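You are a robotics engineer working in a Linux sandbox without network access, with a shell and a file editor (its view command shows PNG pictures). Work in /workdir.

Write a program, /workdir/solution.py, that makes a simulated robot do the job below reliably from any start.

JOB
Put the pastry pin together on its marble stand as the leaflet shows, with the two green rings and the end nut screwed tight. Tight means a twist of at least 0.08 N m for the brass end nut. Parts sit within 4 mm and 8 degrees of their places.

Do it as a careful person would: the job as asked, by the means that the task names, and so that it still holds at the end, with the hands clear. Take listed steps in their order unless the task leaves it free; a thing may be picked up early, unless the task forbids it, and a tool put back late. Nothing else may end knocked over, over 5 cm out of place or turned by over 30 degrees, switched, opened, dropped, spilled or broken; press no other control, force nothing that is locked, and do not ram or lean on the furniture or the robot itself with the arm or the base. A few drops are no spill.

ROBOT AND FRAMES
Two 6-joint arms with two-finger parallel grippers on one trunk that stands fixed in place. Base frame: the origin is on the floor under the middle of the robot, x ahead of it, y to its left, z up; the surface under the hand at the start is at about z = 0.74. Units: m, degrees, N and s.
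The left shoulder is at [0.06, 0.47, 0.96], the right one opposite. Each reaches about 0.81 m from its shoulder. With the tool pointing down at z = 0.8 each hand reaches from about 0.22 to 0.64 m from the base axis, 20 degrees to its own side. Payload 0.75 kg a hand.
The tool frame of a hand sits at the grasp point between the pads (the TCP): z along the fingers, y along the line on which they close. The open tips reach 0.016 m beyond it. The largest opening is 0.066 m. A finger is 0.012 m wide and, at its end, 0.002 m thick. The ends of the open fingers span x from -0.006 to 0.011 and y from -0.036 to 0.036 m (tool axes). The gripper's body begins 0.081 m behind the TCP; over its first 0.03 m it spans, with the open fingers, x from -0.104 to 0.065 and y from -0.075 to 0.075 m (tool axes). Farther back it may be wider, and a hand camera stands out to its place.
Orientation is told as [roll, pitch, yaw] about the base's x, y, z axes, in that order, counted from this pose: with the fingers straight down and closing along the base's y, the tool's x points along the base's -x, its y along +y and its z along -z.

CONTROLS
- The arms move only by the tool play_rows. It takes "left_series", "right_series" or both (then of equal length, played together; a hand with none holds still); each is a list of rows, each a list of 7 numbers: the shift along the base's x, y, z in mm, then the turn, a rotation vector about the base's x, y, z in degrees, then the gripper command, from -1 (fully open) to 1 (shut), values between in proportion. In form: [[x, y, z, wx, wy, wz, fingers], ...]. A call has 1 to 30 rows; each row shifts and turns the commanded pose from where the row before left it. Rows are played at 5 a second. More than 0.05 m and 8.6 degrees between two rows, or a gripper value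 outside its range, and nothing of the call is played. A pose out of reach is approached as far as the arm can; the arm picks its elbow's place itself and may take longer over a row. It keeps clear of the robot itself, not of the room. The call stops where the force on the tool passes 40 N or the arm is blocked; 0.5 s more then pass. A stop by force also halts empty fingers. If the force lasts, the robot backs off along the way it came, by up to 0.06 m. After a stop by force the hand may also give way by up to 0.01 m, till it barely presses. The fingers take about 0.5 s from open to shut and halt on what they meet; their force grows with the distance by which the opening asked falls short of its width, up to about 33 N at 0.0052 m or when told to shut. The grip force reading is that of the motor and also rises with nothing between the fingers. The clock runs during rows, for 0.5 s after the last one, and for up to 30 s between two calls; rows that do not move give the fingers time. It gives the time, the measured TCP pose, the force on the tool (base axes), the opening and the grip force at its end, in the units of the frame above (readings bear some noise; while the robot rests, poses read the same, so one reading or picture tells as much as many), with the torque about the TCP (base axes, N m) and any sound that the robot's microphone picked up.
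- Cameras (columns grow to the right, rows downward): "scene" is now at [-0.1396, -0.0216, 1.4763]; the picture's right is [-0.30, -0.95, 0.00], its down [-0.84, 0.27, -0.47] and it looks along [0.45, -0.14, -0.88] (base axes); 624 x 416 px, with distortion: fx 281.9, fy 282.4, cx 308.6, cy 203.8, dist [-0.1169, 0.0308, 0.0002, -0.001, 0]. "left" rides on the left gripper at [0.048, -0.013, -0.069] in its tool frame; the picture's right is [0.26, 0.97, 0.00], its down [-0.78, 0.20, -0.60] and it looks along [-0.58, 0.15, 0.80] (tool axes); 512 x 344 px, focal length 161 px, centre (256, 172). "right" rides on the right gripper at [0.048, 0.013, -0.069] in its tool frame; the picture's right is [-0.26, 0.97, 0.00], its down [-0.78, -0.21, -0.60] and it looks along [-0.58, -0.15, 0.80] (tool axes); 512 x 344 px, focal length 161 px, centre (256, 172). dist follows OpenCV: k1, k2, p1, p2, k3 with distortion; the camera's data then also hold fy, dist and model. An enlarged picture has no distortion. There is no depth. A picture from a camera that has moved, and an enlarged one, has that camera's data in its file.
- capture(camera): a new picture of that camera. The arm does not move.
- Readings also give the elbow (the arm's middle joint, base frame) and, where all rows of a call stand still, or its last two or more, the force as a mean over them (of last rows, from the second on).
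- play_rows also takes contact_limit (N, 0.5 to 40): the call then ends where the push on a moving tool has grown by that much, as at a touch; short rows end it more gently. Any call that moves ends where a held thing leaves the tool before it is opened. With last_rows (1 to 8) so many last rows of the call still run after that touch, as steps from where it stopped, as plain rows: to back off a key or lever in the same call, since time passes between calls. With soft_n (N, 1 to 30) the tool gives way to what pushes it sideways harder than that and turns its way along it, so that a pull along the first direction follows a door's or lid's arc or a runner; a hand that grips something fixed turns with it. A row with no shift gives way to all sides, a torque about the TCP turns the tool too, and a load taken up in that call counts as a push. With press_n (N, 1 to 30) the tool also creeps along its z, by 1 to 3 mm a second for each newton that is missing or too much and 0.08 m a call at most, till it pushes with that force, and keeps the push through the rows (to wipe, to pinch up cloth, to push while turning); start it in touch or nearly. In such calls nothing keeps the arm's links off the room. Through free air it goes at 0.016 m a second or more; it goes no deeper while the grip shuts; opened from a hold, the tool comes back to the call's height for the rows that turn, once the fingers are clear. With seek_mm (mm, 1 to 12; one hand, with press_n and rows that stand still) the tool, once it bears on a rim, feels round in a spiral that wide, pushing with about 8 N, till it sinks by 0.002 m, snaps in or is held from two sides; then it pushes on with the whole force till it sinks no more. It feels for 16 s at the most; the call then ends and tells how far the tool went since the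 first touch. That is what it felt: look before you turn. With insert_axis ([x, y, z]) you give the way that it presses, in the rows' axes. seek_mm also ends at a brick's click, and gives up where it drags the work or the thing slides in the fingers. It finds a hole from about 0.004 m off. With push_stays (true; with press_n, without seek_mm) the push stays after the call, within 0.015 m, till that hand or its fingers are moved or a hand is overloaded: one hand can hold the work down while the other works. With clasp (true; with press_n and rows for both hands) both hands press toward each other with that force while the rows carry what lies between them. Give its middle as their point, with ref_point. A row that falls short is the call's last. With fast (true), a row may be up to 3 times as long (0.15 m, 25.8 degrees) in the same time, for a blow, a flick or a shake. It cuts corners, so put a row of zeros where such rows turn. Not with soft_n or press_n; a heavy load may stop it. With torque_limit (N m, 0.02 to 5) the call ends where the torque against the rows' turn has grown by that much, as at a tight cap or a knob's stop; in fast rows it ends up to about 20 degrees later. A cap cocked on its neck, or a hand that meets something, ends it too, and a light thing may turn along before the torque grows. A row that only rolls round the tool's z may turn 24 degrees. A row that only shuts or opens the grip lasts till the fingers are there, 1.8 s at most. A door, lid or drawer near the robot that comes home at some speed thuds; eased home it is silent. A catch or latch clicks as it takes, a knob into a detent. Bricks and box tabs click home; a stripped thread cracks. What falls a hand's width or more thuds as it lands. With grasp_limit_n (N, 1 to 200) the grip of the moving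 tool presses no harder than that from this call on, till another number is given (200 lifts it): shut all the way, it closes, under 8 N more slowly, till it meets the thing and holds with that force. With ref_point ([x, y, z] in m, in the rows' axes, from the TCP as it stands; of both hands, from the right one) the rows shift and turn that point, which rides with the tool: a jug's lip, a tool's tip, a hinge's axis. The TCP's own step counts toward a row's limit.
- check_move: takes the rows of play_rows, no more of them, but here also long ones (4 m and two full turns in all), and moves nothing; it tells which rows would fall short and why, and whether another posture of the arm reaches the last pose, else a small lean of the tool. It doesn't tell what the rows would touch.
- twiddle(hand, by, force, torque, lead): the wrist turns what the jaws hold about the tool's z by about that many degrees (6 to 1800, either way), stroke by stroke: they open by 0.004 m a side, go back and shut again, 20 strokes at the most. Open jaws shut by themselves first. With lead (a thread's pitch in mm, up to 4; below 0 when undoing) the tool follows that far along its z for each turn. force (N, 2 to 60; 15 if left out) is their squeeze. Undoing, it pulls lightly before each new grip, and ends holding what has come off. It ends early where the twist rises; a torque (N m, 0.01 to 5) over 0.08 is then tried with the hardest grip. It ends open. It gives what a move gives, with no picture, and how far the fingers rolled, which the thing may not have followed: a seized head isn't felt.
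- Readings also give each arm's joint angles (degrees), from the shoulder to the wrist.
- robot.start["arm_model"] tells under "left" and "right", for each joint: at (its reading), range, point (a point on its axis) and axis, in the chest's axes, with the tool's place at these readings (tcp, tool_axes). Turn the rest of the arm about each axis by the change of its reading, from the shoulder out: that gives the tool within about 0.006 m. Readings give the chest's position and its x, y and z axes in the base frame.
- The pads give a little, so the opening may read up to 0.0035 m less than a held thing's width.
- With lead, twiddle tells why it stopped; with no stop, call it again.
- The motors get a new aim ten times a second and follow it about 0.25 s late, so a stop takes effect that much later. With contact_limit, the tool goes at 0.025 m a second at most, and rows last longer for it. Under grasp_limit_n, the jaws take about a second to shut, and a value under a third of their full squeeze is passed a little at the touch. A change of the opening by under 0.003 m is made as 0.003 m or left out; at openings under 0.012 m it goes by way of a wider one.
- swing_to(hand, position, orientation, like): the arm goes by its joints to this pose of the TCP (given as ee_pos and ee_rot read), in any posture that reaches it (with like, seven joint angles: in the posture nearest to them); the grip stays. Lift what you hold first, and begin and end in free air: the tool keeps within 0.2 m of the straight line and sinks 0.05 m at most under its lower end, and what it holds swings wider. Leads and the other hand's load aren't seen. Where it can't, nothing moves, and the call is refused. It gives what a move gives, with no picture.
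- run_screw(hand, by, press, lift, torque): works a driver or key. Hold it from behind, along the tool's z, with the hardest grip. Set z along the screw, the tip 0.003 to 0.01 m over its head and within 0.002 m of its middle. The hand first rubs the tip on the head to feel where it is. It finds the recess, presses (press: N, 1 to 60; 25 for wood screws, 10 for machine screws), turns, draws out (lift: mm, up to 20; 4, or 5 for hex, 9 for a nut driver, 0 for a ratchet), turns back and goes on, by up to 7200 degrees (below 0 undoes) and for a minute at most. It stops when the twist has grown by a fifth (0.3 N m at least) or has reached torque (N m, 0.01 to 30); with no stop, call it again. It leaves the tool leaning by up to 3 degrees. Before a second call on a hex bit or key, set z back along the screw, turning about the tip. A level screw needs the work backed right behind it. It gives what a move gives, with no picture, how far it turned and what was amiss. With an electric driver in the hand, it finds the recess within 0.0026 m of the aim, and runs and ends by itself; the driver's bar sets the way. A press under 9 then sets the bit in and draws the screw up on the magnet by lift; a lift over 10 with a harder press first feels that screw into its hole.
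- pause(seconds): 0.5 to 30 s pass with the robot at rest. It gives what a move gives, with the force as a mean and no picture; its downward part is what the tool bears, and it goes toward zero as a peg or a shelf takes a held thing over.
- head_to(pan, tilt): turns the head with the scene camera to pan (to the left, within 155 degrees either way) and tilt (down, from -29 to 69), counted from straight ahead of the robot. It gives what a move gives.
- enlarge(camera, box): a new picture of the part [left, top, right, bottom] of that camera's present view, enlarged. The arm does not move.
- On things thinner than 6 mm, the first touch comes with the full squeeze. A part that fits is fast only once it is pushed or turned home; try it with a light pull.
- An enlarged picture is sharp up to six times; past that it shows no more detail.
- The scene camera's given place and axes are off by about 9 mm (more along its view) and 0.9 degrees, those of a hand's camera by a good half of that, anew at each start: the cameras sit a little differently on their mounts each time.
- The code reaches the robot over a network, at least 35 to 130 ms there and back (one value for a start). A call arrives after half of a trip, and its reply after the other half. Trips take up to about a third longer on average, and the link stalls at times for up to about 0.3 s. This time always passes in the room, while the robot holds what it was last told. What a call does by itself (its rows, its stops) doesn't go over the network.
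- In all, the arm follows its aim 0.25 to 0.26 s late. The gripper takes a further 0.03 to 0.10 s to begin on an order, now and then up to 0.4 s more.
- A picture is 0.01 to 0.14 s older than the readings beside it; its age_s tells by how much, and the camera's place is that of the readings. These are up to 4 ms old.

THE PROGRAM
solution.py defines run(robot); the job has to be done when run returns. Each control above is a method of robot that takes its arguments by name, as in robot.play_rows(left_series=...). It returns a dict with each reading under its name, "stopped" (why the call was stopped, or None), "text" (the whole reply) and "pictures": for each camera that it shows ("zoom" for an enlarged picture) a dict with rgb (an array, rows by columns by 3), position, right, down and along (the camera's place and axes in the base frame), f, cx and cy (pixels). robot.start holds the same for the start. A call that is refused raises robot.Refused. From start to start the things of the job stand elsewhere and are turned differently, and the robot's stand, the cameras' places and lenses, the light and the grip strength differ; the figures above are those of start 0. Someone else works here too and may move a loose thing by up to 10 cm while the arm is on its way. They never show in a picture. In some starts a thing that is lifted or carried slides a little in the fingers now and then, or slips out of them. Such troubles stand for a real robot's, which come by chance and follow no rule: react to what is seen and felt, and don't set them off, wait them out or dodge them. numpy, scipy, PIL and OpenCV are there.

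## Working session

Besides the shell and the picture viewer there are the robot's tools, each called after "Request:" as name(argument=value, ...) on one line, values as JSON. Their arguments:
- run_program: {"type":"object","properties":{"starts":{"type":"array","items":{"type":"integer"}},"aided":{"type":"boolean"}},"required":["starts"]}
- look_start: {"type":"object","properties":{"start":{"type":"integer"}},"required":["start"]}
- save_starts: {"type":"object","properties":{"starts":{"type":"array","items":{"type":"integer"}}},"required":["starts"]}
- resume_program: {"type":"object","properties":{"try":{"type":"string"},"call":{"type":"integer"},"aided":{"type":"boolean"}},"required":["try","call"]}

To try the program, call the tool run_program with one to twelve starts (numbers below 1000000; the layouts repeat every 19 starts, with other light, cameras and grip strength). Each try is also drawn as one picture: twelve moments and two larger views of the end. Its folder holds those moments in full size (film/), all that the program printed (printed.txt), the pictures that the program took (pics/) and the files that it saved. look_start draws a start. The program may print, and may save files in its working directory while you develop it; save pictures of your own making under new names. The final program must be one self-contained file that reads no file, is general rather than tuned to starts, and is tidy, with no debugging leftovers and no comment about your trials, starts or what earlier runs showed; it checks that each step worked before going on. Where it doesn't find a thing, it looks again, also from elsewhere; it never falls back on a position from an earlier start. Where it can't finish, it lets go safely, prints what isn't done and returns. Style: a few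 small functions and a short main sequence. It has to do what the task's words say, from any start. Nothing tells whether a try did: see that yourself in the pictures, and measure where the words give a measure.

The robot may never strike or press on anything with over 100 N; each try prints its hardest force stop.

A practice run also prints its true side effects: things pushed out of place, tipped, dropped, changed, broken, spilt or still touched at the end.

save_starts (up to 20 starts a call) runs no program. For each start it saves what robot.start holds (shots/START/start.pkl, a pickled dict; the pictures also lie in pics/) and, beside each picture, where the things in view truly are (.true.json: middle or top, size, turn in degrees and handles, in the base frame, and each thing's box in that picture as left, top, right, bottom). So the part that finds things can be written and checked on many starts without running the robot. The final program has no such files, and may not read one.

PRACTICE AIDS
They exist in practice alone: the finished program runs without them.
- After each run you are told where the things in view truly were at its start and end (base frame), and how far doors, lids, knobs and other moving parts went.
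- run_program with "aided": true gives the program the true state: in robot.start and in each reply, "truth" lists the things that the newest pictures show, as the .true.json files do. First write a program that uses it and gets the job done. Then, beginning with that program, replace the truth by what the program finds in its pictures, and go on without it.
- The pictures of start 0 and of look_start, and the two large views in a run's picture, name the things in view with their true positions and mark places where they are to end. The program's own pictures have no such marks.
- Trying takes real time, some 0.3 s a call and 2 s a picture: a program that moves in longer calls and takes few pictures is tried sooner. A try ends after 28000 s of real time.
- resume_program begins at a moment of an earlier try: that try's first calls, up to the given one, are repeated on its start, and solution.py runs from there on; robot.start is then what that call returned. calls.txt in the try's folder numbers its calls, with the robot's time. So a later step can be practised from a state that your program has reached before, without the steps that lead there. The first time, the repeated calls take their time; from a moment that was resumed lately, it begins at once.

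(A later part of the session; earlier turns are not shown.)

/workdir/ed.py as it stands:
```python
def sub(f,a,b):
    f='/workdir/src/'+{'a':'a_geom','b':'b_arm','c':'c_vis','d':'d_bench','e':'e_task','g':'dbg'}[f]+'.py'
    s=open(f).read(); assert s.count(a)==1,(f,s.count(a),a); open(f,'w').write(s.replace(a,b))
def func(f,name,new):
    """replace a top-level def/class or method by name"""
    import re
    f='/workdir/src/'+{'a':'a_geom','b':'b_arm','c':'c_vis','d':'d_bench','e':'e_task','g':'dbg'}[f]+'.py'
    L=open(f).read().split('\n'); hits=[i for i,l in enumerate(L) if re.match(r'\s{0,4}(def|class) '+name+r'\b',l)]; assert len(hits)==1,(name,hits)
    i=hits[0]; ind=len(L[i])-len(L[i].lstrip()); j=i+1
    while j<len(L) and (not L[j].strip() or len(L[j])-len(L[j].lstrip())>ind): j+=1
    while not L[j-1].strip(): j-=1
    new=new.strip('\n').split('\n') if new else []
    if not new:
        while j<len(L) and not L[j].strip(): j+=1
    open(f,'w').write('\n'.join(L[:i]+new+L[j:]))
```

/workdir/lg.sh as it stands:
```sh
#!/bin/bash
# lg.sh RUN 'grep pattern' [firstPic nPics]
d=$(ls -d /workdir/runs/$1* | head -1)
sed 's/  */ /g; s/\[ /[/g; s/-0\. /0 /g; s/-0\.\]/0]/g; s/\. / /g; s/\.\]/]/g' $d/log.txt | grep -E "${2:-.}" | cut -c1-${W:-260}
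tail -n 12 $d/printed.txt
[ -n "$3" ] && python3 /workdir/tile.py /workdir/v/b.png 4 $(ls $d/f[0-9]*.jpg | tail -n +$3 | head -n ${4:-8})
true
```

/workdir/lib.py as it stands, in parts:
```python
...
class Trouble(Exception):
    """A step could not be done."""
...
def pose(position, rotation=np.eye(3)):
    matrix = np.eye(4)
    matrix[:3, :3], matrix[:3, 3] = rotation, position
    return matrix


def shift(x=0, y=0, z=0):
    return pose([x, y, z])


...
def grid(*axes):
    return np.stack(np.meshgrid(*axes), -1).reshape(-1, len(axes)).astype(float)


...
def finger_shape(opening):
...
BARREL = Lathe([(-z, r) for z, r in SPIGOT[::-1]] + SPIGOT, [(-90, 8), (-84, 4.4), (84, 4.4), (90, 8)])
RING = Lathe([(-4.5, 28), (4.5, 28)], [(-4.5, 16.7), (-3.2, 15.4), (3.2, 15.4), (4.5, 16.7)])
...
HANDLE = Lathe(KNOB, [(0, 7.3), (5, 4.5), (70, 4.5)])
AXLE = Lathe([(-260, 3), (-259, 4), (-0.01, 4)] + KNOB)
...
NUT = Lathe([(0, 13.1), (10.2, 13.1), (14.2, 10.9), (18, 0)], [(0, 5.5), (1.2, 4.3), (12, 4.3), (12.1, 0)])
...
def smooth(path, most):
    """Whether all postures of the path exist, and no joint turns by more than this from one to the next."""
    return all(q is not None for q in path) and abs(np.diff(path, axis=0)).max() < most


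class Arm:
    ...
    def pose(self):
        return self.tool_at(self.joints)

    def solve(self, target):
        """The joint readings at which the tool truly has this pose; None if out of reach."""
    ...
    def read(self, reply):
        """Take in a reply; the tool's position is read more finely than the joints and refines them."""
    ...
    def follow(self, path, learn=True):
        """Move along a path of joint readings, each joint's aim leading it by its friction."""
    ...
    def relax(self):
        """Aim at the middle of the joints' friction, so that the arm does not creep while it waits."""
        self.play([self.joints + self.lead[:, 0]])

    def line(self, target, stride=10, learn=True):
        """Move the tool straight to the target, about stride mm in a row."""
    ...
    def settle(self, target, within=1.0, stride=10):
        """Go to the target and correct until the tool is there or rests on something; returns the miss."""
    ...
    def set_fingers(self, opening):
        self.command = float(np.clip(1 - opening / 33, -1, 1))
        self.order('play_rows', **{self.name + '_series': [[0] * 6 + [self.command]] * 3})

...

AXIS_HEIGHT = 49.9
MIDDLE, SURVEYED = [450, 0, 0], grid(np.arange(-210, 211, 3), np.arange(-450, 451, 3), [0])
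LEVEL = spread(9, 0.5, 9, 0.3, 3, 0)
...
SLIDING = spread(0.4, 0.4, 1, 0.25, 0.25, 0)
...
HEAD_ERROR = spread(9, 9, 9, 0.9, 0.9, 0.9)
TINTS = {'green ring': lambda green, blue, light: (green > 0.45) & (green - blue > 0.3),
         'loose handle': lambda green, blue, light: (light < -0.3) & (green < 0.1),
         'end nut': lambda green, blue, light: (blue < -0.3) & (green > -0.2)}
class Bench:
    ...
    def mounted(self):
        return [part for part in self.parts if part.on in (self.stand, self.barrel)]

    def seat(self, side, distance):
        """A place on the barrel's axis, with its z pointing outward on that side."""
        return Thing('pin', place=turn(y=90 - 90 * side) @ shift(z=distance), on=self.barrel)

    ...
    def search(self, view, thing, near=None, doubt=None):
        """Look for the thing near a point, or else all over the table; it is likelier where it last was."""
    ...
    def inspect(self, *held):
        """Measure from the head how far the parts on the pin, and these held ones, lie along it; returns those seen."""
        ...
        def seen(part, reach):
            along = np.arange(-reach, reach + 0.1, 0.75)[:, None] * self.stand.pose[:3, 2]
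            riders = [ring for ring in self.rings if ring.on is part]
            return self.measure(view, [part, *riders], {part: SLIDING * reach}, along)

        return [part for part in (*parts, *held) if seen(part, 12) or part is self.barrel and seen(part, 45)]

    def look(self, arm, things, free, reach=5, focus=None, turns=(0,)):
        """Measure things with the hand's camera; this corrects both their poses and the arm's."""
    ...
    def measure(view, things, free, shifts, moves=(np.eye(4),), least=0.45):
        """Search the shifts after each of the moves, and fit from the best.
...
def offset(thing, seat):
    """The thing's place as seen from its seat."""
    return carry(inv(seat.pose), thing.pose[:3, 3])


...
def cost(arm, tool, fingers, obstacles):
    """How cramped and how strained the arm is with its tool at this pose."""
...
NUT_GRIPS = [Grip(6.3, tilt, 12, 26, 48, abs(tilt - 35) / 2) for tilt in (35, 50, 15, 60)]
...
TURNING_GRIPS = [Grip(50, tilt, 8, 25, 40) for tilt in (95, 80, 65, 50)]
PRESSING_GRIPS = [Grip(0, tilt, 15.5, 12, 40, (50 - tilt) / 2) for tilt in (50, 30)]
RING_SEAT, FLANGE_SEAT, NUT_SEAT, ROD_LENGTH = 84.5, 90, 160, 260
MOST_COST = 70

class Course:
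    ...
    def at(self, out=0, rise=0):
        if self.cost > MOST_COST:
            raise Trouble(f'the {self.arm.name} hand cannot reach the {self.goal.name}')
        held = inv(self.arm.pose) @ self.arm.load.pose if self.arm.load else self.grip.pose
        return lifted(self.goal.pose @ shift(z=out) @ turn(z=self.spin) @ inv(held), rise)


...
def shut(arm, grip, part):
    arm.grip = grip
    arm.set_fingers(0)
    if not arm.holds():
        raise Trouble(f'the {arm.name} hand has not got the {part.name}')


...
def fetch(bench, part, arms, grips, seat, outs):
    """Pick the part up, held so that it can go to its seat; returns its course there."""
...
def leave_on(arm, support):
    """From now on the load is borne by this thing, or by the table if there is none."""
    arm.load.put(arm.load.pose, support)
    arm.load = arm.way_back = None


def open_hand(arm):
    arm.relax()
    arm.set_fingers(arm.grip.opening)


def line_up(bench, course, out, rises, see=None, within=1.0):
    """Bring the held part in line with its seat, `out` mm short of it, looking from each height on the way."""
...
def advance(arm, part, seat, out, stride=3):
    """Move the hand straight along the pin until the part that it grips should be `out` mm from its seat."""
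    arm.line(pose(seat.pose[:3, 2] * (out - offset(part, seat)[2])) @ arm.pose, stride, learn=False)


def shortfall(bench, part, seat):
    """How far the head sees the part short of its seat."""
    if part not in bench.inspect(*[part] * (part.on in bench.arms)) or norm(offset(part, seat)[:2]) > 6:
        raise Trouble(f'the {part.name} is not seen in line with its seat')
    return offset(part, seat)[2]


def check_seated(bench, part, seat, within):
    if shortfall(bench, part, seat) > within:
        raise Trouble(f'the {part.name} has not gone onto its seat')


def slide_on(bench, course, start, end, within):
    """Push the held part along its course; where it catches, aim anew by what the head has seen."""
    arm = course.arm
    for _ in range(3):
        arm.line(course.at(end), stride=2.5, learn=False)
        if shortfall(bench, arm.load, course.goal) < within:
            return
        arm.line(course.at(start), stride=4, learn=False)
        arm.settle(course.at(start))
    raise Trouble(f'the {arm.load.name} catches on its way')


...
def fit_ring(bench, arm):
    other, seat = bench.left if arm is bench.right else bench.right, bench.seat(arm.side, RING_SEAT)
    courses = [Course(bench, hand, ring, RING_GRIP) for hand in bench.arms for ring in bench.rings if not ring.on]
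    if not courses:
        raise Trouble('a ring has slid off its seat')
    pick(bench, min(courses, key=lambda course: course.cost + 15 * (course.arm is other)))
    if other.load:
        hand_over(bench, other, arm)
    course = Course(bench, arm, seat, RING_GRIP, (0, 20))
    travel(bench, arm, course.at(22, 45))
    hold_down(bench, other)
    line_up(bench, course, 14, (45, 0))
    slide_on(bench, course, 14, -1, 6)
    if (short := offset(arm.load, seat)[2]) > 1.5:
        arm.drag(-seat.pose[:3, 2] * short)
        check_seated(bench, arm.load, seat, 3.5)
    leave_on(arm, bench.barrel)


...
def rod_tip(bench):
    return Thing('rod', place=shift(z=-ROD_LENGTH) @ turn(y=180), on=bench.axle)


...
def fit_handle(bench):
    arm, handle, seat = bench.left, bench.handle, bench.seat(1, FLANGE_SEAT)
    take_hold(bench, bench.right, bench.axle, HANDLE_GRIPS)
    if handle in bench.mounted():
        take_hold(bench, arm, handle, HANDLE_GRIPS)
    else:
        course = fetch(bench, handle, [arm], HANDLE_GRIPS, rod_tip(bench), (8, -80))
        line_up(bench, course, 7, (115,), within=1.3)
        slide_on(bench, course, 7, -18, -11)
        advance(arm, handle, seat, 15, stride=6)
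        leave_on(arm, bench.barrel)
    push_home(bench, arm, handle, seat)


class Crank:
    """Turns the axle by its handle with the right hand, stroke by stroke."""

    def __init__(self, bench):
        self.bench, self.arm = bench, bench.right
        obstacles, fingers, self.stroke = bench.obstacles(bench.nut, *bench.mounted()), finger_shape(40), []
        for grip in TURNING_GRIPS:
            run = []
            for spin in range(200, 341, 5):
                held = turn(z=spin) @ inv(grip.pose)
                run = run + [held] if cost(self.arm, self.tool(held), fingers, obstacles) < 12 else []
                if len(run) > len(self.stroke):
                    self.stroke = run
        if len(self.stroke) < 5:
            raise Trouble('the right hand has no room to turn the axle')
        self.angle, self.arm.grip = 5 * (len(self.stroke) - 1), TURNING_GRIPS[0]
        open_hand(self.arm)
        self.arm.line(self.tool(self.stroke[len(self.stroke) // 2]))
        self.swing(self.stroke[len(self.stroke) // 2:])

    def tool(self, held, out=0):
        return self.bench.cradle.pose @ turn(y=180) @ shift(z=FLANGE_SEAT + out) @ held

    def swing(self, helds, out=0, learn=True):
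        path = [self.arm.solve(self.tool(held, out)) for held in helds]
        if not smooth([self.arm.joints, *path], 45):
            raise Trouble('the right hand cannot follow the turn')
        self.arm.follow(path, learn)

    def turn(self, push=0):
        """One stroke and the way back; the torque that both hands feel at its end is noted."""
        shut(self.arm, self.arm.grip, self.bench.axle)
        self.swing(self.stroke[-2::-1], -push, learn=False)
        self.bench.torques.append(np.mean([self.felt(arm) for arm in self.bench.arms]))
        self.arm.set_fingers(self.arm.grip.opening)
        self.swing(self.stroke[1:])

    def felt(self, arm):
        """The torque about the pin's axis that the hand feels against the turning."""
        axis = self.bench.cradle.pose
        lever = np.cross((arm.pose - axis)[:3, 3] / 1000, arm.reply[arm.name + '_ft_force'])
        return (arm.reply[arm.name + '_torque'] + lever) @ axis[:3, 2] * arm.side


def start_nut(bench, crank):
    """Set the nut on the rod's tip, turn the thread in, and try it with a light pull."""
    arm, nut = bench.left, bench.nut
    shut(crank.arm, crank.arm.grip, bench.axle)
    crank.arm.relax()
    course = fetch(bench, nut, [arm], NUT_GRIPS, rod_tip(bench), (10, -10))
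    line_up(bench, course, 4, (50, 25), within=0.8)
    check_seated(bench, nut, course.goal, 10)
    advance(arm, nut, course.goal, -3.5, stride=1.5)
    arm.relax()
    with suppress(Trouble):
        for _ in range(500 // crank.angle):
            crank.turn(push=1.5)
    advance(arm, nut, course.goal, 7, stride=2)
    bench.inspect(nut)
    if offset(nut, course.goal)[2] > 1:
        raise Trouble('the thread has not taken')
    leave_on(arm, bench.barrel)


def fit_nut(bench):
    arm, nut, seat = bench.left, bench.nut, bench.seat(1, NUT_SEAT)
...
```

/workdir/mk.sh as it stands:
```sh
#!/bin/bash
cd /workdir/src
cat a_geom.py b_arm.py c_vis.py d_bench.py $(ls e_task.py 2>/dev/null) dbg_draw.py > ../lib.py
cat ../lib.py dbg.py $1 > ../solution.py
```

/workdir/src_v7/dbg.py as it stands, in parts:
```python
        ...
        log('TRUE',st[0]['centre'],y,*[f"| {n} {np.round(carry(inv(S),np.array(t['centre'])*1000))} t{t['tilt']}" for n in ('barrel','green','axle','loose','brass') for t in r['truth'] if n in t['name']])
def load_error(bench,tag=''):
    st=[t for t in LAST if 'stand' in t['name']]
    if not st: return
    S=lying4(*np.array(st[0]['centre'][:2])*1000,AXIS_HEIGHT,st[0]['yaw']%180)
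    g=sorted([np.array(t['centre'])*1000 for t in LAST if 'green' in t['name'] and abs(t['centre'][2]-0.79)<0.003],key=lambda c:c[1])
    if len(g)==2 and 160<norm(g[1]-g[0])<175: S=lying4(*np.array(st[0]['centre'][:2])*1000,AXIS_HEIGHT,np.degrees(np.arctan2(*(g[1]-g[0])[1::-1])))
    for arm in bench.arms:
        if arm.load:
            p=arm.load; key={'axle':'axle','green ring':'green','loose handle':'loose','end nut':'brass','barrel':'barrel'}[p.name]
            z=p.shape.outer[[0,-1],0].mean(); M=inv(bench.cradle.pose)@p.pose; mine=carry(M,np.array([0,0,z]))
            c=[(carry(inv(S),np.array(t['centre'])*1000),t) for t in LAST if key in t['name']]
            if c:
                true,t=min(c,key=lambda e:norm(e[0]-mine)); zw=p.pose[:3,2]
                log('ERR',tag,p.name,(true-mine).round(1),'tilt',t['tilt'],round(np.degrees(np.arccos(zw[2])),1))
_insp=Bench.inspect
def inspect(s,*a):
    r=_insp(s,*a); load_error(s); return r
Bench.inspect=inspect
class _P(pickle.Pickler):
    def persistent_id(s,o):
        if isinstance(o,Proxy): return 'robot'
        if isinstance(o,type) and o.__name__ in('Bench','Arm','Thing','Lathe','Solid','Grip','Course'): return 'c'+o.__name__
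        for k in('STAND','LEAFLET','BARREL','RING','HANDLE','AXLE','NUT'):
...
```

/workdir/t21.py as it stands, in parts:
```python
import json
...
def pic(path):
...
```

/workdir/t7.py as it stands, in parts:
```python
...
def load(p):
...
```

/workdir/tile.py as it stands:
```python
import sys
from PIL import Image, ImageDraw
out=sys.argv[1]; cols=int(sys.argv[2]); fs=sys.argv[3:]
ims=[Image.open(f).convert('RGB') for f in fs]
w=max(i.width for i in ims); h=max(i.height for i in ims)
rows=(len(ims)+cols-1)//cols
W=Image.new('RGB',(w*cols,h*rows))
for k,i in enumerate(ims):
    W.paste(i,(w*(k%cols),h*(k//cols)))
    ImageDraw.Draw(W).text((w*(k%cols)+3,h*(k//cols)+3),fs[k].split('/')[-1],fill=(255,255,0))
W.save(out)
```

```bash
cd /workdir && grep -h "SEATED loose\|SEATED green" runs/05[457]_*/log.txt | sed 's/^\[[0-9]*\] SEATED //; s/  */ /g' | sort | awk '{printf "%s; ", $0}' | sed 's/green ring/R/g; s/loose handle/H/g'; echo; grep -h "SEATED end nut" runs/05[457]_*/log.txt | sed 's/^\[[0-9]*\] SEATED end nut//; s/  */ /g' | tr '\n' ';'; echo; grep -h -A1 "ADVANCE end nut.* 7 moved" runs/05[457]_*/log.txt | grep ADV | sed 's/^\[[0-9]*\] ADVANCE end nut//; s/  */ /g; s/moved.*//' | tr '\n' ';'
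```

```text
R [ 0.1 -0.1 1.6]; R [ 0.2 -0.1 0.4]; R [ 0.2 -0.2 1.2]; R [ 0.2 -0.4 -0.8]; R [ 0.2 -0.5 0.5]; R [ 0.2 0.6 -0. ]; R [ 0.4 -0.1 1.2]; R [ 0.4 0.1 -0. ]; R [ 0.4 0.2 -0.2]; R [ 0.5 -0.1 -0.2]; R [ 0.5 -0.2 0.2]; R [ 0.5 -0.3 6.7]; R [ 0.5 -0.8 4.9]; R [ 0.5 -1. -0.1]; R [ 0.6 -0. 0.2]; R [ 0.6 -0.7 1.2]; R [ 0.7 -0.2 -0.1]; R [ 0.7 -0.6 7.2]; R [ 0.7 -0.9 0.5]; R [ 0.8 -0. 0.1]; R [ 0.8 -0.7 6.7]; R [ 1. -0.3 -0.1]; R [ 1. -0.4 0.3]; R [ 1. -0.6 0.2]; R [ 1.2 -0.6 -0.1]; R [ 1.2 -0.9 7.2]; R [ 1.3 -0.9 7.5]; R [ 1.3 -1.1 8.3]; R [ 1.6 -0.8 7.6]; R [ 1.6 -1.4 -1.5]; R [-0.1 0.4 1.4]; R [-0.1 0.5 0.5]; R [-0.2 -0.2 6.6]; R [-0.2 0.5 0.1]; R [-0.2 0.6 1.2]; R [-0.3 -0.1 -0. ]; R [-0.3 1. 0.7]; R [-0.3 1.2 0.6]; R [-0.4 -0.1 0.9]; R [-0.4 -0.6 0.7]; R [-0.4 0.3 0.1]; R [-0.4 0.5 0.2]; R [-0.5 -0.2 0.4]; R [-0.5 0.3 -0. ]; R [-0.5 1.5 0.3]; R [-0.6 -0.3 2.1]; R [-0.6 -0.8 1.6]; R [-0.6 -1. 0.3]; R [-0.6 0.3 2. ]; R [-0.7 -0.1 0. ]; R [-0.7 0.2 0.1]; R [-0.8 -0.7 0.4]; R [-0.9 -0.7 0. ]; R [-0.9 -1.3 1.1]; R [-1. -0.5 1.2]; R [-1. -1.2 0.1]; R [-1. -1.2 0.4]; R [-1.1 -0.7 -0. ]; R [-1.1 -1.2 0.5]; R [-1.2 -0.7 1.1]; R [-1.3 -0.6 -0.1]; R [-1.3 -0.9 7.7]; R [-1.4 -0.7 0.6]; R [-1.5 -1.1 7.8]; R [-1.6 -2.3 7.8]; R [-1.9 -1.6 8.1]; R [-2.1 -1.8 0.7]; R [-2.1 -1.9 1.7]; R [-2.3 -1.3 7.9]; R [0.3 0.1 0.6]; R [0.3 1. 0.4]; R [0.6 0.3 0.1]; R [0.6 0.8 0.6]; H [ -0.2 -1.4 -19.8]; H [ -0.2 1. -18.8]; H [ -0.3 0.7 -19.5]; H [ -0.4 -1.2 -17.4]; H [ -0.6 -1.1 -18.9]; H [ -0.7 -0.6 -21.6]; H [ -0.7 -1.1 -19.4]; H [ -0.8 -0.5 -20.4]; H [ -0.8 -0.9 -21.5]; H [ -1. -1.4 -17.4]; H [ -1. -1.7 -18. ]; H [ -1. 0. -18.1]; H [ -1.1 -0.2 -19.2]; H [ -1.1 -0.5 -19.3]; H [ -1.1 -1.2 -17.7]; H [ -1.1 -2.1 -19.2]; H [ -1.2 -0.2 -20.3]; H [ -1.2 0.1 -20.8]; H [ -1.3 -1.5 -18.1]; H [ -2.2 -1.4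 -17. ]; H [ -2.5 -3.3 -18.3]; H [ 0.1 -0.7 -19.6]; H [ 0.1 0.5 -18.9]; H [ 0.4 -1. -17.9]; H [ 0.5 -0.3 -18.3]; H [-3.2 -3.9 -6.2]; 
 [-0.4 -1.5 1.6]; [ 0.7 -0.6 -0.1]; [-0.8 -0.3 1.3]; [-0.1 0.2 0.9]; [-1.9 -1.5 4.8]; [ 0.2 -0.1 1.4]; [-0.1 2.1 4. ]; [-0.2 0.3 1.5]; [0.6 1.8 4. ]; [-0. 0. 1.2]; [-0.1 0.6 2.7]; [-0.1 0.2 1.1]; [-0.3 -0.3 4.3]; [ 0.1 0. -0. ]; [-0.8 -1.9 2.3]; [-0.4 0.4 1.1]; [-0.7 -1.2 1.8]; [-0. 0. 1.2]; [0.2 1.1 4. ]; [-0.2 0.2 0.5]; [-1.1 -1.9 2.2]; [ 0.1 -0.1 0.7]; [-0.6 0.9 5. ]; [-0.1 0.1 1.2]; [-2.2 -1.4 2.8]; [-0.1 0.2 2.1]; [-2.9 -2.1 3.9]; [-0.2 0.3 1.6]; [1.1 3.2 3.7]; [ 0.2 -0.1 0.2]; [-0.3 -1.6 5.4]; [-0.5 0.5 1.2]; [-0.5 -0.9 2.8]; [ 0.2 -0.2 -0. ]; [-0.4 -0.3 5.9]; [ 0.2 -0.1 1.2]; [-0.2 0.3 -0.5]; [ 0.1 -0.1 0.7]; [0.4 2.2 0.6]; [-0.1 0.1 0.7]; [0.9 2.1 1.8]; [-0.2 0.2 1.2]; [1.1 3.1 0.7]; [-0.4 0.5 1.7]; [0.3 0. 3.4]; [ 0.3 -0.2 0.8]; [ 1.1 2.1 -1.2]; [-0. 0.1 1.3]; [ 0.3 0.6 -1.2]; [ 0.4 -0.3 0.2];
 [-0.2 0.6 -2.2] 7 ; [-1.3 0.3 -2.6] 7 ; [-3.4 -1.3 -0.9] 7 ; [ 0.5 1.8 -0.8] 7 ; [-0.8 3.3 -0.7] 7 ; [-0.8 1.5 -2.2] 7 ; [-0.7 0.2 -1.7] 7 ; [-2.1 -0.8 -2.8] 7 ; [-1.9 -1.8 -3.6] 7 ; [ 0.2 1.3 -0.7] 7 ; [-1.9 -0.5 -3.1] 7 ; [-3.1 1.9 -0.7] 7 ; [-3.2 -0.7 -2.2] 7 ; [-2.7 -2.2 -1.2] 7 ; [ 0.1 2.4 -1.5] 7 ; [-1.2 -0.9 -0.8] 7 ; [-1.5 0.9 -1.9] 7 ; [-1.4 0.8 -1.8] 7 ; [ 0.4 1.1 -4.4] 7 ; [-0.4 3.5 -2.9] 7 ; [ 0.3 1.2 -1.6] 7 ; [ 1.8 4.2 -6.1] 7 ; [-0.4 1.3 -2. ] 7 ; [ 0.6 3.6 -3.9] 7 ; [ 1.3 -1.7 -2.4] 7 ;
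```

```bash
cd /workdir && W=200 ./lg.sh 057_start1010 '.' | awk '/\[440\]/{f=1} f' | head -32; W=200 ./lg.sh 057_start1004 '.' | awk '/\[309\]/{f=1} f' | head -26;  python3 tile.py v/b.png 2 runs/057_start1010/f096.jpg runs/057_start1004/f073.jpg runs/057_start1010/f095.jpg runs/057_start1004/f072.jpg
```

```text
[440] TRUE [0.567, 0.042, 0.762] 103.0 | barrel [0 0 0] t90 | green [-1 -1 -85] t90 | green [1 -1 84] t90 | axle [0 -1 1] t90 | loose [1 -2 125] t90 | brass [149 -41 123] t0
[440] STEP screw the nut tight real 877s
[441] COURSE right axle cost 16.3 spin 300 pen 15
[444] f090 right 0.84 right[-0.1 0.6 0.6 0.1 -0.1 0 ] stand[0.1 -0.9 0 0 0 0.1] barrel[-0.2 0 -0.4 -0.1 0 0 ] axle[-0.1 0 -0.1 0 0 0 ] handle[0 0 0 0 0 0] n ring[0 -0.2 -0.6 0 0 0 ] n ring[-0.1 0 -0.1
[445] settle right [0.6 1.6 1.7]0.1
[446] f091 right 0.83 right[0 0.1 0.2 0 0 0 ] stand[0.1 -0.2 0 0 0 0 ] barrel[-0.1 -0.1 0.2 0 0 0 ] axle[0 0 0 0 0 0] handle[0 0 -0.1 0 0 0 ] n ring[0 -0.1 0 0 0 0 ] n ring[0 0 0 0 0 0]
[447] settle right [0.9 0.2 0.1]0.1
[448] fingers right 0 -> 23.9 33.1
[454] fingers right 0 -> 23.9 32.7
[455] COURSE left rod cost 3.5 spin 260 pen 0.0
[456] COURSE left end nut cost 3.3 spin 280 pen 0.0
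[458] f092 left 0.8 left[0 0 -0.3 0 0 0 ] nd nut[0.4 -0.1 0 0 0 0 ]
[459] settle left [-0.5 -0.2 0 ]0.3
[460] f093 left 0.71 left[0 0 0.1 0 0 0 ] nd nut[0.3 -0.4 0 0 0 0 ]
[461] settle left [-0.2 -0.9 0.3]0.3
[462] fingers left 0 -> 25.6 33.8
[466] f094 left 0.74 nd nut[0.8 0 0.5 0 -0.6 0 ]
[466] f094 left 0.79 left[0.1 0 -0.2 0.1 -0.1 0 ] stand[-0.2 0.1 0 0 0 0 ] barrel[-0.1 -0.1 0.5 0.1 0 0 ] axle[-0.1 0 0.2 0 -0.2 0 ] handle[-0.2 0 0.5 0 0.2 0 ] n ring[0 0 0 0 0 0] n ring[0.2 -0.1 -0.
[467] settle left [-0.8 -0.7 0 ]0.2
[468] f095 left 0.83 nd nut[-0.1 0 -1.7 0 -1.1 0 ]
[468] f095 left 0.82 left[0.1 0 -0.1 0 0 0 ] stand[-0.1 -0.1 0 0 0 0 ] barrel[0 0 0 0 0 0] axle[0 0 0.1 0 0 0 ] handle[-0.1 0 0 0 0 0 ] n ring[0 0 0 0 0 0] n ring[0.1 0 -0.1 0 0 0 ]
[470] settle left [-0.7 -1.2 -0.7]0.4 [-0.3 0 0.3]0.3
[471] f096 scene 0.78 scene[0.1 0.4 -0.8 -0.2 0 0.1]
[471] f096 scene 0.78 barrel[-0.4 -0.7 0.1 0 -0.2 0 ]
[471] f096 scene 0.77 axle[-0.5 -0.2 3.8 0.4 0 0 ]
[471] f096 scene 0.73 handle[0.4 -0.4 -0.1 0.1 0.1 0 ]
[471] f096 scene 0.98 n ring[0 -0.1 0.2 0 0.1 0 ]
[471] f096 scene 0.94 n ring[0 -0.1 0.1 0.1 0.1 0 ]
[471] f096 scene 0.85 nd nut[-0.8 0 1.1 0.1 0.1 0.1]
[471] ERR end nut [0.5 -0.1 0.5] tilt 88 89.6
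[471] SEATED end nut [1.1 2.1 -1.2]
[472] ADVANCE end nut [1.1 2.1 -1.2] -3.5 moved [1.1 -2.2 1 ]
[309] TRUE [0.511, 0.004, 0.762] 88.0 | barrel [0 0 3] t90 | green [1 -1 -82] t90 | green [0 -1 88] t90 | axle [0 -1 7] t90 | loose [-2 -2 128] t90 | brass [128 -41 160] t0
[309] STEP screw the nut tight real 574s
[310] COURSE right axle cost 1.3 spin 250 pen 0
[312] f067 right 0.76 right[-0.1 0.1 0.2 0 0 0 ] stand[0.2 -0.2 0 0 0 0.1] barrel[-0.3 -0.2 -0.6 -0.2 0.1 0 ] axle[-0.2 -0.1 -0.1 -0.1 0.2 0 ] handle[0 0 0 0 0 0] n ring[0.2 0 -0.5 0 0 0 ] n ring[0 -0
[313] settle right [-0.4 0.2 1.4]0.2
[314] f068 right 0.71 right[0.1 -0.1 -0.1 0 0 0 ] stand[-0.2 0.3 0 0 0 -0.1] barrel[0 -0.1 -0.3 0 0 0 ] axle[-0.1 0.2 0.2 -0.1 0.1 0 ] handle[0 0 0 0 0 0] n ring[0.2 -0.3 -0.4 0 0 0 ] n ring[0.1 -0.1 
[316] settle right [-0.8 1.1 0 ]0.1 [0.4 1.1 -0.1]0.3
[317] fingers right 0 -> 23.9 31.2
[323] fingers right 0 -> 23.9 31.1
[324] COURSE left rod cost 4.8 spin 270 pen 0.0
[325] COURSE left end nut cost 3.0 spin 280 pen 0.0
[327] f069 left 0.75 left[0 0 0.1 0 0 0 ] nd nut[-0.3 -0.5 0 0 0 0 ]
[328] settle left [0.8 1 0.2]0.3
[329] f070 left 0.71 left[0 0 0 0 0 0] nd nut[0 0 0 0 0 0]
[330] settle left [0.3 0.5 -0.9]0.2
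[331] fingers left 0 -> 26.0 31.1
[335] f071 left 0.86 nd nut[0.4 0.3 -0.5 0 0.5 0 ]
[335] f071 left 0.81 left[-0.1 -0.2 0.2 0 0 0 ] stand[0.1 0.2 0 0 0 -0.1] barrel[-0.2 -0.1 0.4 0.2 -0.2 0 ] axle[0 0.1 -0.5 -0.2 0.1 0 ] handle[-0.5 -0.3 0.9 0.2 -0.1 0 ] n ring[0 0 0 0 0 0] n ring[0.
[336] settle left [-0.4 -0.7 0.2]0.3
[337] f072 left 0.68 nd nut[0.4 -0.1 0.4 0 1.6 0 ]
[337] f072 left 0.72 left[0 0.1 -0.1 0 0 0 ] stand[0 -0.2 0 0 0 0 ] barrel[0 0 0 0 0 0] axle[0 0 0 0 0 0] handle[-0.1 -0.1 0 0 0 0 ] n ring[0 0 0 0 0 0] n ring[0.1 0.1 -0.1 0 0 0 ]
[340] settle left [-0.2 -2.3 -0.6]0.4 [-0.4 -0.4 -0.7]0.2 [-0.2 0.4 -0.2]0.3
[341] f073 scene 0.85 scene[-1.3 -0.2 0.7 0.1 0 -0.1]
[341] f073 scene 0.76 barrel[-0.4 -0.4 0.8 0.3 -0.2 0 ]
[341] f073 scene 0.54 axle[0.7 -0.9 2.4 0.1 -0.3 0 ]
[341] f073 scene 0.72 handle[0 0.1 -0.7 -0.1 0.1 0 ]
```

View /workdir/v/b.png

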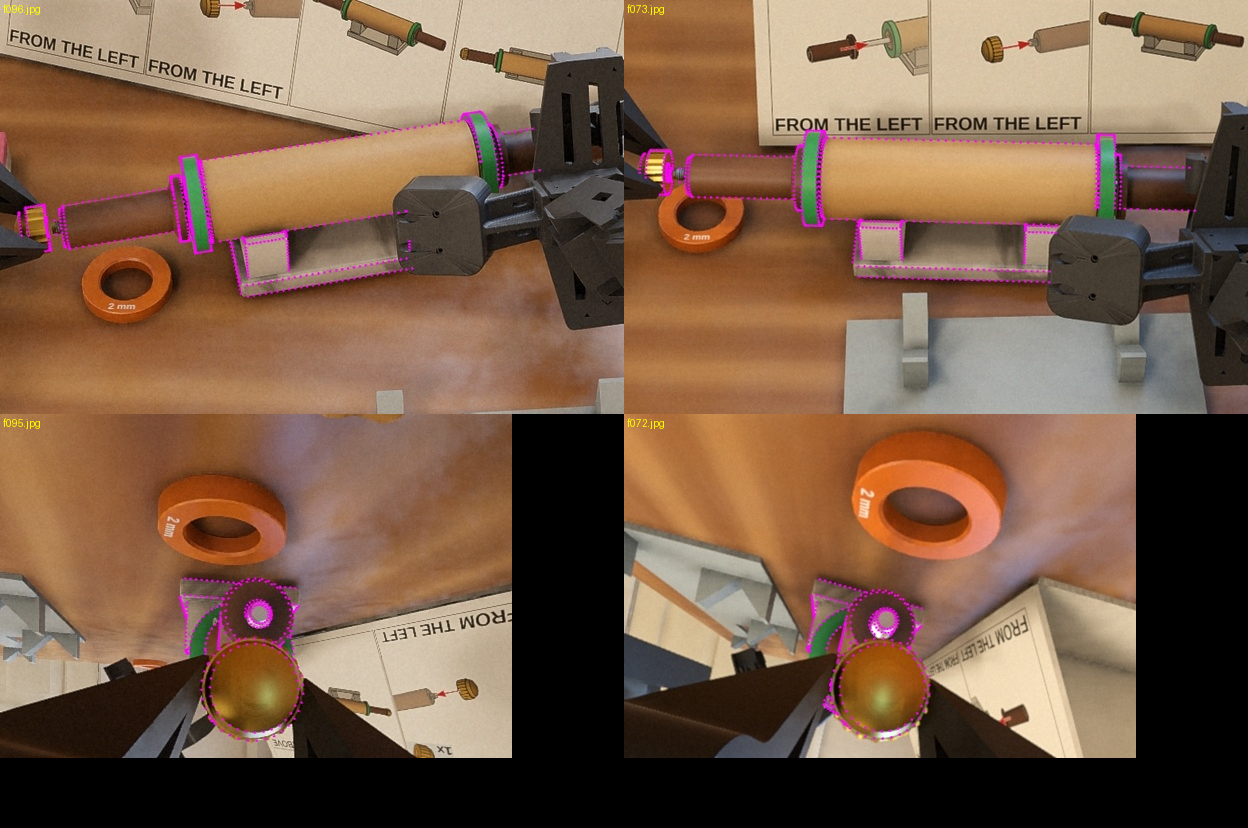

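```bash
cd /workdir && sed -n '691,694p' runs/057_start1004/raw.txt | cut -c1-900; cat > t22.py <<'E'
import re,glob,numpy as np
for d in sorted(glob.glob('runs/05[457]_start*')):
    log=open(d+'/log.txt').read(); raw=open(d+'/raw.txt').read().split('\n')
    P={}
    for a,b in zip(raw[::2],raw[1::2]):
        m=re.search(r'right_ee_pos\W+([^\]]*)\]',b)
        if m: P[int(a.split()[0])]=np.array(eval('['+m.group(1)+']'))*1000
    tw=[(int(a),int(b)) for a,b in re.findall(r'\[(\d+)\] twist (\d+)',log)]
    t=re.findall(r'TRUE \[.*?\] ([\d.]+)',log)
    if len(tw)<20: continue
    y=np.radians(float(t[-1])); ax=np.array([np.cos(y),np.sin(y),0])
    D=[(P[n-2]-P[n-3])@ax for n,_ in tw if n-3 in P and n-2 in P]
    k=500//tw[0][1]
    drags=[float(x) for x in re.findall(r'DRAG left \[ *\S+ +(\S+)',log[log.rfind('ADVANCE end nut'):])]
    print(d[5:],tw[0][1],len(tw),'start',np.round(np.mean(D[:k]),1),'later',np.round(np.mean(D[k:]),1),'drags',drags[:8])
E
python3 t22.py
```

```text
346 play_rows {'right_series': (3, [[0, 0, 0, 0, 0, 0, -0.21212121212121215], [0, 0, 0, 0, 0, 0, -0.21212121212121215]])} 
    time_s: 666.6 | left_ee_pos: [0.5117, 0.184, 0.7916] | left_ee_rot: [1.6, -55.3, -95.9] | left_ft_force: [-1.2, 0.4, 0.0] | left_mean force: [-1.26, -0.12, -0.32] | left_torque: [0.06, -0.01, 0.11] | left_gripper_width: 0.0251 | left_grasp_force: 28.3 | left_joint angles: [14.8, 48.4, 0.0, 85.9, 69.7, 59.4, -126.4] | left_elbow: [0.3151, 0.403, 1.115] | right_ee_pos: [0.5061, -0.1363, 0.79] | right_ee_rot: [14.1, -6.2, 87.5] | right_ft_force: [-14.6, -8.2, 2.0] | right_mean force: [-14.53, -8.32, 1.97] | right_torque: [0.04, -0.15, 0.09] | right_gripper_width: 0.04 | right_grasp_force: 0.1 | right_joint angles: [32.2, 61.3, 0.0, 42.1, 13.0, 85.1, -58.3] | right_elbow: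 [0.3067, -0.3152, 1.052] | right joints allow a turn about the tool's z of: [230.0, -110.0] | chest position: [0.0001, 0.0001, 0.9599] | chest axes: [[1.0, 0.0, 0.0], [0.0, 1.0, 0.0], [0.0, 0.0, 1.0]] | head pan, tilt: 
347 play_rows {'right_series': (18, [[-2.3, 1.5, 8.1, -0.85, -0.49, 0.95, -0.21212121212121215], [0.5, 1.3, 3.7, 1.23, -5.63, 0.68, -0.21212121212121215]])} 
    time_s: 670.9 | left_ee_pos: [0.5118, 0.1841, 0.7916] | left_ee_rot: [1.7, -55.3, -95.9] | left_ft_force: [-1.2, -1.2, -0.5] | left_mean force: [-1.15, -0.22, -0.13] | left_torque: [0.06, -0.04, 0.08] | left_gripper_width: 0.0251 | left_grasp_force: 27.8 | left_joint angles: [14.8, 48.4, 0.0, 85.9, 69.7, 59.4, -126.5] | left_elbow: [0.3151, 0.403, 1.115] | right_ee_pos: [0.4922, -0.1206, 0.7943] | right_ee_rot: [-61.2, -2.5, 100.6] | right_ft_force: [1.2, 1.9, 3.1] | right_mean force: [1.11, 1.39, 2.75] | right_torque: [-0.05, 0.08, -0.01] | right_gripper_width: 0.04 | right_grasp_force: 0.0 | right_joint angles: [50.2, 42.1, 0.0, 105.1, -120.2, 39.0, 60.5] | right_elbow: [0.2169, -0.282, 1.1429] | right joints allow a turn about the tool's z of: [110.0, -230.0] | chest position: [0.0001, 0.0001, 0.9599] | chest axes: [[1.0, 0.0, 0.0], [0.0, 1.0, 0.0], [0.0, 0.0, 1.0]] | head pan, ti
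054_start100 70 33 start 7.3 later 6.9 drags [-8.9, 2.0, 2.5]
054_start110 60 37 start -10.6 later -11.1 drags [-9.9, 0.7, 1.9, 1.7, 2.7]
054_start111 75 29 start -13.4 later -13.5 drags [-13.3, 0.8, 0.1]
054_start125 85 26 start 3.8 later 3.7 drags [-14.6]
054_start127 50 44 start 16.2 later 16.1 drags [-13.7, -0.4]
054_start200 70 32 start -4.7 later -4.8 drags [-9.6, 1.8]
054_start201 85 26 start 3.8 later 3.4 drags [-15.8]
054_start202 85 27 start -9.3 later -9.4 drags [-10.5, 0.5]
054_start203 50 44 start 16.1 later 16.1 drags [-18.4, 0.6]
054_start204 70 33 start 5.4 later 5.5 drags [-12.4]
054_start205 60 38 start -11.0 later -11.1 drags [-13.8, -0.2]
055_start108 50 45 start 16.3 later 16.1 drags [-15.6, -0.1]
055_start206 75 31 start -13.2 later -13.5 drags [-12.7, 1.0, 2.9]
055_start207 55 41 start 11.6 later 11.1 drags [-11.7, 2.5, 2.0, -3.4, 2.1, -2.1, 2.6, 2.8]
055_start208 70 32 start 11.5 later 11.2 drags [-12.0, -0.3, -1.7, -1.4]
055_start209 85 27 start 4.8 later 4.7 drags [-19.1, 1.7]
055_start210 75 30 start 16.8 later 16.6 drags [-9.9]
055_start211 90 26 start 3.2 later 2.8 drags [-16.2, 2.2, 1.9]
055_start212 55 50 start 23.2 later 23.2 drags [-20.0, -0.8]
055_start213 70 39 start -27.1 later -26.1 drags [-21.6, 0.9]
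057_start1002 70 32 start 5.6 later 5.4 drags [-11.8, 1.1]
057_start1004 75 30 start -13.8 later -14.3 drags [-16.4, 2.1, 2.2, 1.7, 2.1, 2.0, 1.9]
057_start1009 90 26 start 3.2 later 3.2 drags [-12.9, 0.7]
057_start1010 35 66 start 18.0 later 17.7 drags [-13.6]
057_start1011 70 39 start -26.2 later -26.0 drags [-21.0, -0.8, -1.6, -1.0, -1.0, -1.4]
```

```bash
cd /workdir && cp -r src src_v8 && cat > e_tmp.py <<'E'
from ed import *
sub('e',"RING_SEAT, FLANGE_SEAT, NUT_SEAT, ROD_LENGTH = 84.5, 90, 160, 260\n","")
sub('d',"AXIS_HEIGHT = 49.9\n","""AXIS_HEIGHT, RING_SEAT, FLANGE_SEAT, NUT_SEAT, ROD_LENGTH = 49.9, 84.5, 90, 160, 260
INNERMOST = {BARREL: -np.inf, RING: RING_SEAT, AXLE: FLANGE_SEAT, HANDLE: FLANGE_SEAT, NUT: NUT_SEAT}
""")
sub('d','''            along = np.arange(-reach, reach + 0.1, 0.75)[:, None] * self.stand.pose[:3, 2]
            riders = [ring for ring in self.rings if ring.on is part]
            return self.measure(view, [part, *riders], {part: SLIDING * reach}, along)

        return [part for part in (*parts, *held) if seen(part, 12) or part is self.barrel and seen(part, 45)]
''','''            along, riders = offset(part, self.barrel)[2], [ring for ring in self.rings if ring.on is part]
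            outward = np.arange(-reach, reach + 0.1, 0.75).clip(INNERMOST[part.shape] - 1 - abs(along))
            rises, slack = (np.arange(-5, 6), part.on.grip.slack) if part in held else ([0], 0)
            shifts = grid([0], rises, outward * np.copysign(1, along)) @ self.stand.pose[:3, :3].T
            return self.measure(view, [part, *riders], {part: SLIDING * min(reach, 12) + slack}, shifts)

        return [part for part in (*parts, *held)
                if seen(part, 20 if part in held else 12) or part in (self.barrel, self.axle) and seen(part, 45)]
''')
func('e','slide_on','''
def slide_on(bench, course, start, rises, end, within):
    """Line the held part up, let the head set the aim right, and push it on; where it catches, try again."""
    arm = course.arm
    for _ in range(3):
        line_up(bench, course, start, rises)
        shortfall(bench, arm.load, course.goal)
        arm.settle(course.at(start))
        arm.line(course.at(end), stride=2.5, learn=False)
        with suppress(Trouble):
            if shortfall(bench, arm.load, course.goal) < within:
                return
        arm.line(arm.way_back, stride=4, learn=False)
    raise Trouble(f'the {arm.load.name} catches on its way')
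''')
sub('e','''    line_up(bench, course, 14, (45, 0))
    slide_on(bench, course, 14, -1, 6)
''','''    slide_on(bench, course, 14, (45, 0), -1, 6)
''')
sub('e','''        line_up(bench, course, 7, (115,), within=1.3)
        slide_on(bench, course, 7, -18, -11)
''','''        slide_on(bench, course, 7, (115,), -18, -11)
''')
func('e','Crank','''
class Crank:
    """Turns the axle by its handle with the right hand, stroke by stroke.

    The arm's error is measured at both ends of the stroke, or else each stroke would draw the axle along.
    """

    def __init__(self, bench):
        self.bench, self.arm, self.stroke = bench, bench.right, []
        obstacles, fingers = bench.obstacles(bench.nut, *bench.mounted()), finger_shape(40)
        for grip in TURNING_GRIPS:
            run = []
            for spin in range(200, 341, 5):
                held = turn(z=spin) @ inv(grip.pose)
                run = run + [held] if cost(self.arm, self.tool(held), fingers, obstacles) < 12 else []
                if len(run) > len(self.stroke):
                    self.stroke = run
        if len(self.stroke) < 5:
            raise Trouble('the right hand has no room to turn the axle')
        self.last, self.arm.grip = len(self.stroke) - 1, TURNING_GRIPS[0]
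        self.angle, self.errors, middle = 5 * self.last, [self.arm.error] * 2, self.last // 2
        open_hand(self.arm)
        self.arm.line(self.tool(self.stroke[middle]))
        for end, way in enumerate((range(middle, -1, -1), range(1, self.last + 1))):
            self.swing(way)
            bench.look(self.arm, [bench.stand, *bench.mounted()], {})
            self.errors[end] = self.arm.error
        self.swing([self.last])

    def tool(self, held, out=0):
        return self.bench.cradle.pose @ turn(y=180) @ shift(z=FLANGE_SEAT + out) @ held

    def swing(self, way, out=0, learn=True):
        """Go through these places of the stroke."""
        errors, path = np.linspace(*self.errors, self.last + 1), []
        for k in way:
            self.arm.error = errors[k]
            path.append(self.arm.solve(self.tool(self.stroke[k], out)))
        if not smooth([self.arm.joints, *path], 45):
            raise Trouble('the right hand cannot follow the turn')
        self.arm.follow(path, learn)

    def turn(self, push=0):
        """One stroke and the way back; the torque that both hands feel at its end is noted."""
        shut(self.arm, self.arm.grip, self.bench.axle)
        self.swing(range(self.last - 1, -1, -1), -push, learn=False)
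        self.bench.torques.append(np.mean([self.felt(arm) for arm in self.bench.arms]))
        self.arm.set_fingers(self.arm.grip.opening)
        self.swing(range(1, self.last + 1))

    def felt(self, arm):
        """The torque about the pin's axis that the hand feels against the turning."""
        axis = self.bench.cradle.pose
        lever = np.cross((arm.pose - axis)[:3, 3] / 1000, arm.reply[arm.name + '_ft_force'])
        return (arm.reply[arm.name + '_torque'] + lever) @ axis[:3, 2] * arm.side
''')
func('e','start_nut','''
def start_nut(bench, crank):
    """Set the nut on the rod's tip, turn the thread in, and see that a light pull takes the barrel along."""
    arm, nut, tip = bench.left, bench.nut, bench.seat(1, ROD_LENGTH - FLANGE_SEAT)
    shut(crank.arm, crank.arm.grip, bench.axle)
    crank.arm.relax()
    course = fetch(bench, nut, [arm], NUT_GRIPS, rod_tip(bench), (10, -10))
    line_up(bench, course, 4, (50, 25), within=0.8)
    check_seated(bench, nut, tip, 10)
    advance(arm, nut, tip, -3.5, stride=1.5)
    arm.relax()
    with suppress(Trouble):
        for _ in range(500 // crank.angle):
            crank.turn(push=2.5)
    bench.inspect(nut)
    advance(arm, nut, tip, 6, stride=2)
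    bench.inspect(nut)
    if offset(nut, tip)[2] > 1:
        raise Trouble('the thread has not taken')
    leave_on(arm, bench.barrel)
''')
sub('g','''def inspect(s,*a):
    r=_insp(s,*a); load_error(s); return r''','''def inspect(s,*a):
    pre={arm:arm.load.pose for arm in s.arms if arm.load}
    r=_insp(s,*a); load_error(s,'pre',pre); load_error(s,'post',{arm:arm.load.pose for arm in pre}); 
    if s.axle in s.mounted():
        T={n:np.array(t['centre'])*1000 for n in('barrel','axle','brass','stand') for t in LAST if n in t['name']}; ax=s.cradle.pose[:3,2]
        if 'barrel' in T and 'stand' in T: log('AXIAL true barrel',((T['barrel']-T['stand'])@ax).round(1),*[f"{n} {((T[n]-T['barrel'])@ax+d).round(1)}" for n,d in(('axle',-95),('brass',-9)) if n in T],'| mine',offset(s.barrel,s.cradle)[2].round(1),offset(s.axle,s.barrel)[2].round(1),offset(s.nut,s.barrel)[2].round(1))
    return r''')
sub('g',"def load_error(bench,tag=''):","def load_error(bench,tag,poses):")
sub('g',"M=inv(bench.cradle.pose)@p.pose; mine","M=inv(bench.cradle.pose)@poses[arm]; mine")
sub('g',"zw=p.pose[:3,2]","zw=poses[arm][:3,2]")
sub('g',"round(np.degrees(np.arccos(zw[2])),1))","round(np.degrees(np.arccos(zw[2])),1),'yaw',(t['yaw']+90)%180,round(np.degrees(np.arctan2(zw[1],zw[0]))%180,1),'at',true.round(1))")
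E
python3 e_tmp.py && ./mk.sh x_0.py && python3 - <<'E'
exec(open('/workdir/t21.py').read())
E
grep -n "ROD_LENGTH = \|^MOST_COST" -B2 -A2 src/*.py | head -30
```

```text
   0.75 scene [-1.2 -0.1  0.7  0.3 -0.  -0.3]
   0.74 barrel [ 0.1  2.1  0.2 -0.   0.  -0.1]
   0.55 axle [ 0.3  0.2 -0.  -0.4  0.  -0.1]
   0.78 loose handle [-0.5  1.1 -0.4 -0.1  0.   0.3]
   0.68 green ring [-0.1  0.1 -0.  -0.   0.  -0. ]
   0.9 green ring [ 0.2 -0.1  0.2  0.1 -0.  -0.1]
   0.67 end nut [-0.7  5.7  0.3 -0.1  0.  -0.9]
387 [('barrel', [0.8, 0.5, 4.9]), ('axle', [0.7, 0.3, -85.2]), ('loose handle', [1.4, -0.6, 95.8]), ('green ring', [-0.4, 1.1, -79.5]), ('green ring', [-0.6, -0.6, 90.6]), ('end nut', [0.9, 0.3, 178.7])] nut-tip [3.2 4.7 3.8]
   0.77 scene [-1.5 -0.1  0.9  0.2 -0.  -0.3]
   0.75 barrel [ 0.3  0.1 -0.3 -0.2  0.  -0. ]
   0.28 axle [-0.2 -0.3 -0.3 -0.6  0.  -0.4]
   0.28 axle [-0.2 -0.3 -0.3 -0.6  0.  -0.4]
   0.77 loose handle [ 0.3  1.2  0.3 -0.1  0.   0.2]
   0.54 green ring [-0.7  0.2 -0.7 -0.1  0.   0.1]
   0.86 green ring [-0.  -0.1  0.   0.1 -0.  -0.1]
   0.7 end nut [-0.4 12.3  0.8 -0.4  0.  -1.2]
417 [('barrel', [0.5, 0.1, 5.1]), ('loose handle', [0.8, -0.8, 97.1]), ('green ring', [0.0, 0.3, -79.2]), ('green ring', [-1.0, -1.2, 90.7]), ('end nut', [0.9, 0.8, 186.3])] nut-tip [ 3.6  6.1 11.3]
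   0.75 scene [-1.2 -0.1  0.7  0.3 -0.  -0.3]
   0.74 barrel [ 0.1  2.1  0.2 -0.   0.  -0.1]
   0.55 axle [ 0.3  0.2 -0.  -0.4  0.  -0.1]
   0.78 loose handle [-0.5  1.1 -0.4 -0.1  0.   0.3]
   0.68 green ring [-0.1  0.1 -0.  -0.   0.  -0. ]
   0.9 green ring [ 0.2 -0.1  0.2  0.1 -0.  -0.1]
   0.67 end nut [-0.7  5.7  0.3 -0.1  0.  -0.9]
387 [('barrel', [0.8, 0.5, 4.9]), ('axle', [0.7, 0.3, -85.2]), ('loose handle', [1.4, -0.6, 95.8]), ('green ring', [-0.4, 1.1, -79.5]), ('green ring', [-0.6, -0.6, 90.6]), ('end nut', [0.9, 0.3, 178.7])] nut-tip [3.2 4.7 3.8]
   0.77 scene [-1.5 -0.1  0.9  0.2 -0.  -0.3]
   0.75 barrel [ 0.3  0.1 -0.3 -0.2  0.  -0. ]
   0.3 axle [-0.2 -0.2 -0.3 -0.6  0.  -0.4]
   0.3 axle [-0.2 -0.2 -0.3 -0.6  0.  -0.4]
   0.77 loose handle [ 0.3  1.2  0.3 -0.1  0.   0.2]
   0.54 green ring [-0.7  0.2 -0.7 -0.1  0.   0.1]
   0.86 green ring [-0.  -0.1  0.   0.1 -0.  -0.1]
   0.7 end nut [-0.4  9.3  0.7 -0.4  0.  -1.2]
417 [('barrel', [0.5, 0.1, 5.1]), ('loose handle', [0.8, -0.8, 97.1]), ('green ring', [0.0, 0.3, -79.2]), ('green ring', [-1.0, -1.2, 90.7]), ('end nut', [0.8, 0.7, 186.3])] nut-tip [ 3.5  6.  11.3]
   0.75 scene [-1.2 -0.1  0.7  0.3 -0.  -0.3]
   0.74 barrel [ 0.1  2.1  0.2 -0.   0.  -0.1]
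   0.55 axle [ 0.3  0.2 -0.  -0.4  0.  -0.1]
   0.78 loose handle [-0.5  1.1 -0.4 -0.1  0.   0.3]
   0.68 green ring [-0.1  0.1 -0.  -0.   0.  -0. ]
   0.9 green ring [ 0.2 -0.1  0.2  0.1 -0.  -0.1]
   0.67 end nut [-0.7  5.7  0.3 -0.1  0.  -0.9]
387 [('barrel', [0.8, 0.5, 4.9]), ('axle', [0.7, 0.3, -85.2]), ('loose handle', [1.4, -0.6, 95.8]), ('green ring', [-0.4, 1.1, -79.5]), ('green ring', [-0.6, -0.6, 90.6]), ('end nut', [0.9, 0.3, 178.7])] nut-tip [3.2 4.7 3.8]
   0.77 scene [-1.5 -0.1  0.9  0.2 -0.  -0.3]
   0.75 barrel [ 0.3  0.1 -0.3 -0.2  0.  -0. ]
   0.42 axle [-0.2  0.4 -0.3 -0.1  0.   0.1]
   0.42 axle [-0.2  0.4 -0.3 -0.1  0.   0.1]
   0.77 loose handle [ 0.3  1.2  0.3 -0.1  0.   0.2]
   0.54 green ring [-0.7  0.2 -0.7 -0.1  0.   0.1]
   0.86 green ring [-0.  -0.1  0.   0.1 -0.  -0.1]
   0.69 end nut [-0.4 15.2  0.9 -0.4  0.  -1.2]
417 [('barrel', [0.5, 0.1, 5.1]), ('loose handle', [0.8, -0.8, 97.1]), ('green ring', [0.0, 0.3, -79.2]), ('green ring', [-1.0, -1.2, 90.7]), ('end nut', [1.0, 0.9, 186.2])] nut-tip [ 3.7  6.3 11.2]
src/d_bench.py-3-# ---------------------------------------------------------------- what stands where
src/d_bench.py-4-
src/d_bench.py:5:AXIS_HEIGHT, RING_SEAT, FLANGE_SEAT, NUT_SEAT, ROD_LENGTH = 49.9, 84.5, 90, 160, 260
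src/d_bench.py-6-INNERMOST = {BARREL: -np.inf, RING: RING_SEAT, AXLE: FLANGE_SEAT, HANDLE: FLANGE_SEAT, NUT: NUT_SEAT}
src/d_bench.py-7-MIDDLE, SURVEYED = [450, 0, 0], grid(np.arange(-210, 211, 3), np.arange(-450, 451, 3), [0])
--
src/e_task.py-23-TURNING_GRIPS = [Grip(50, tilt, 8, 25, 40) for tilt in (95, 80, 65, 50)]
src/e_task.py-24-PRESSING_GRIPS = [Grip(0, tilt, 15.5, 12, 40, (50 - tilt) / 2) for tilt in (50, 30)]
src/e_task.py:25:MOST_COST = 70
src/e_task.py-26-
src/e_task.py-27-
```

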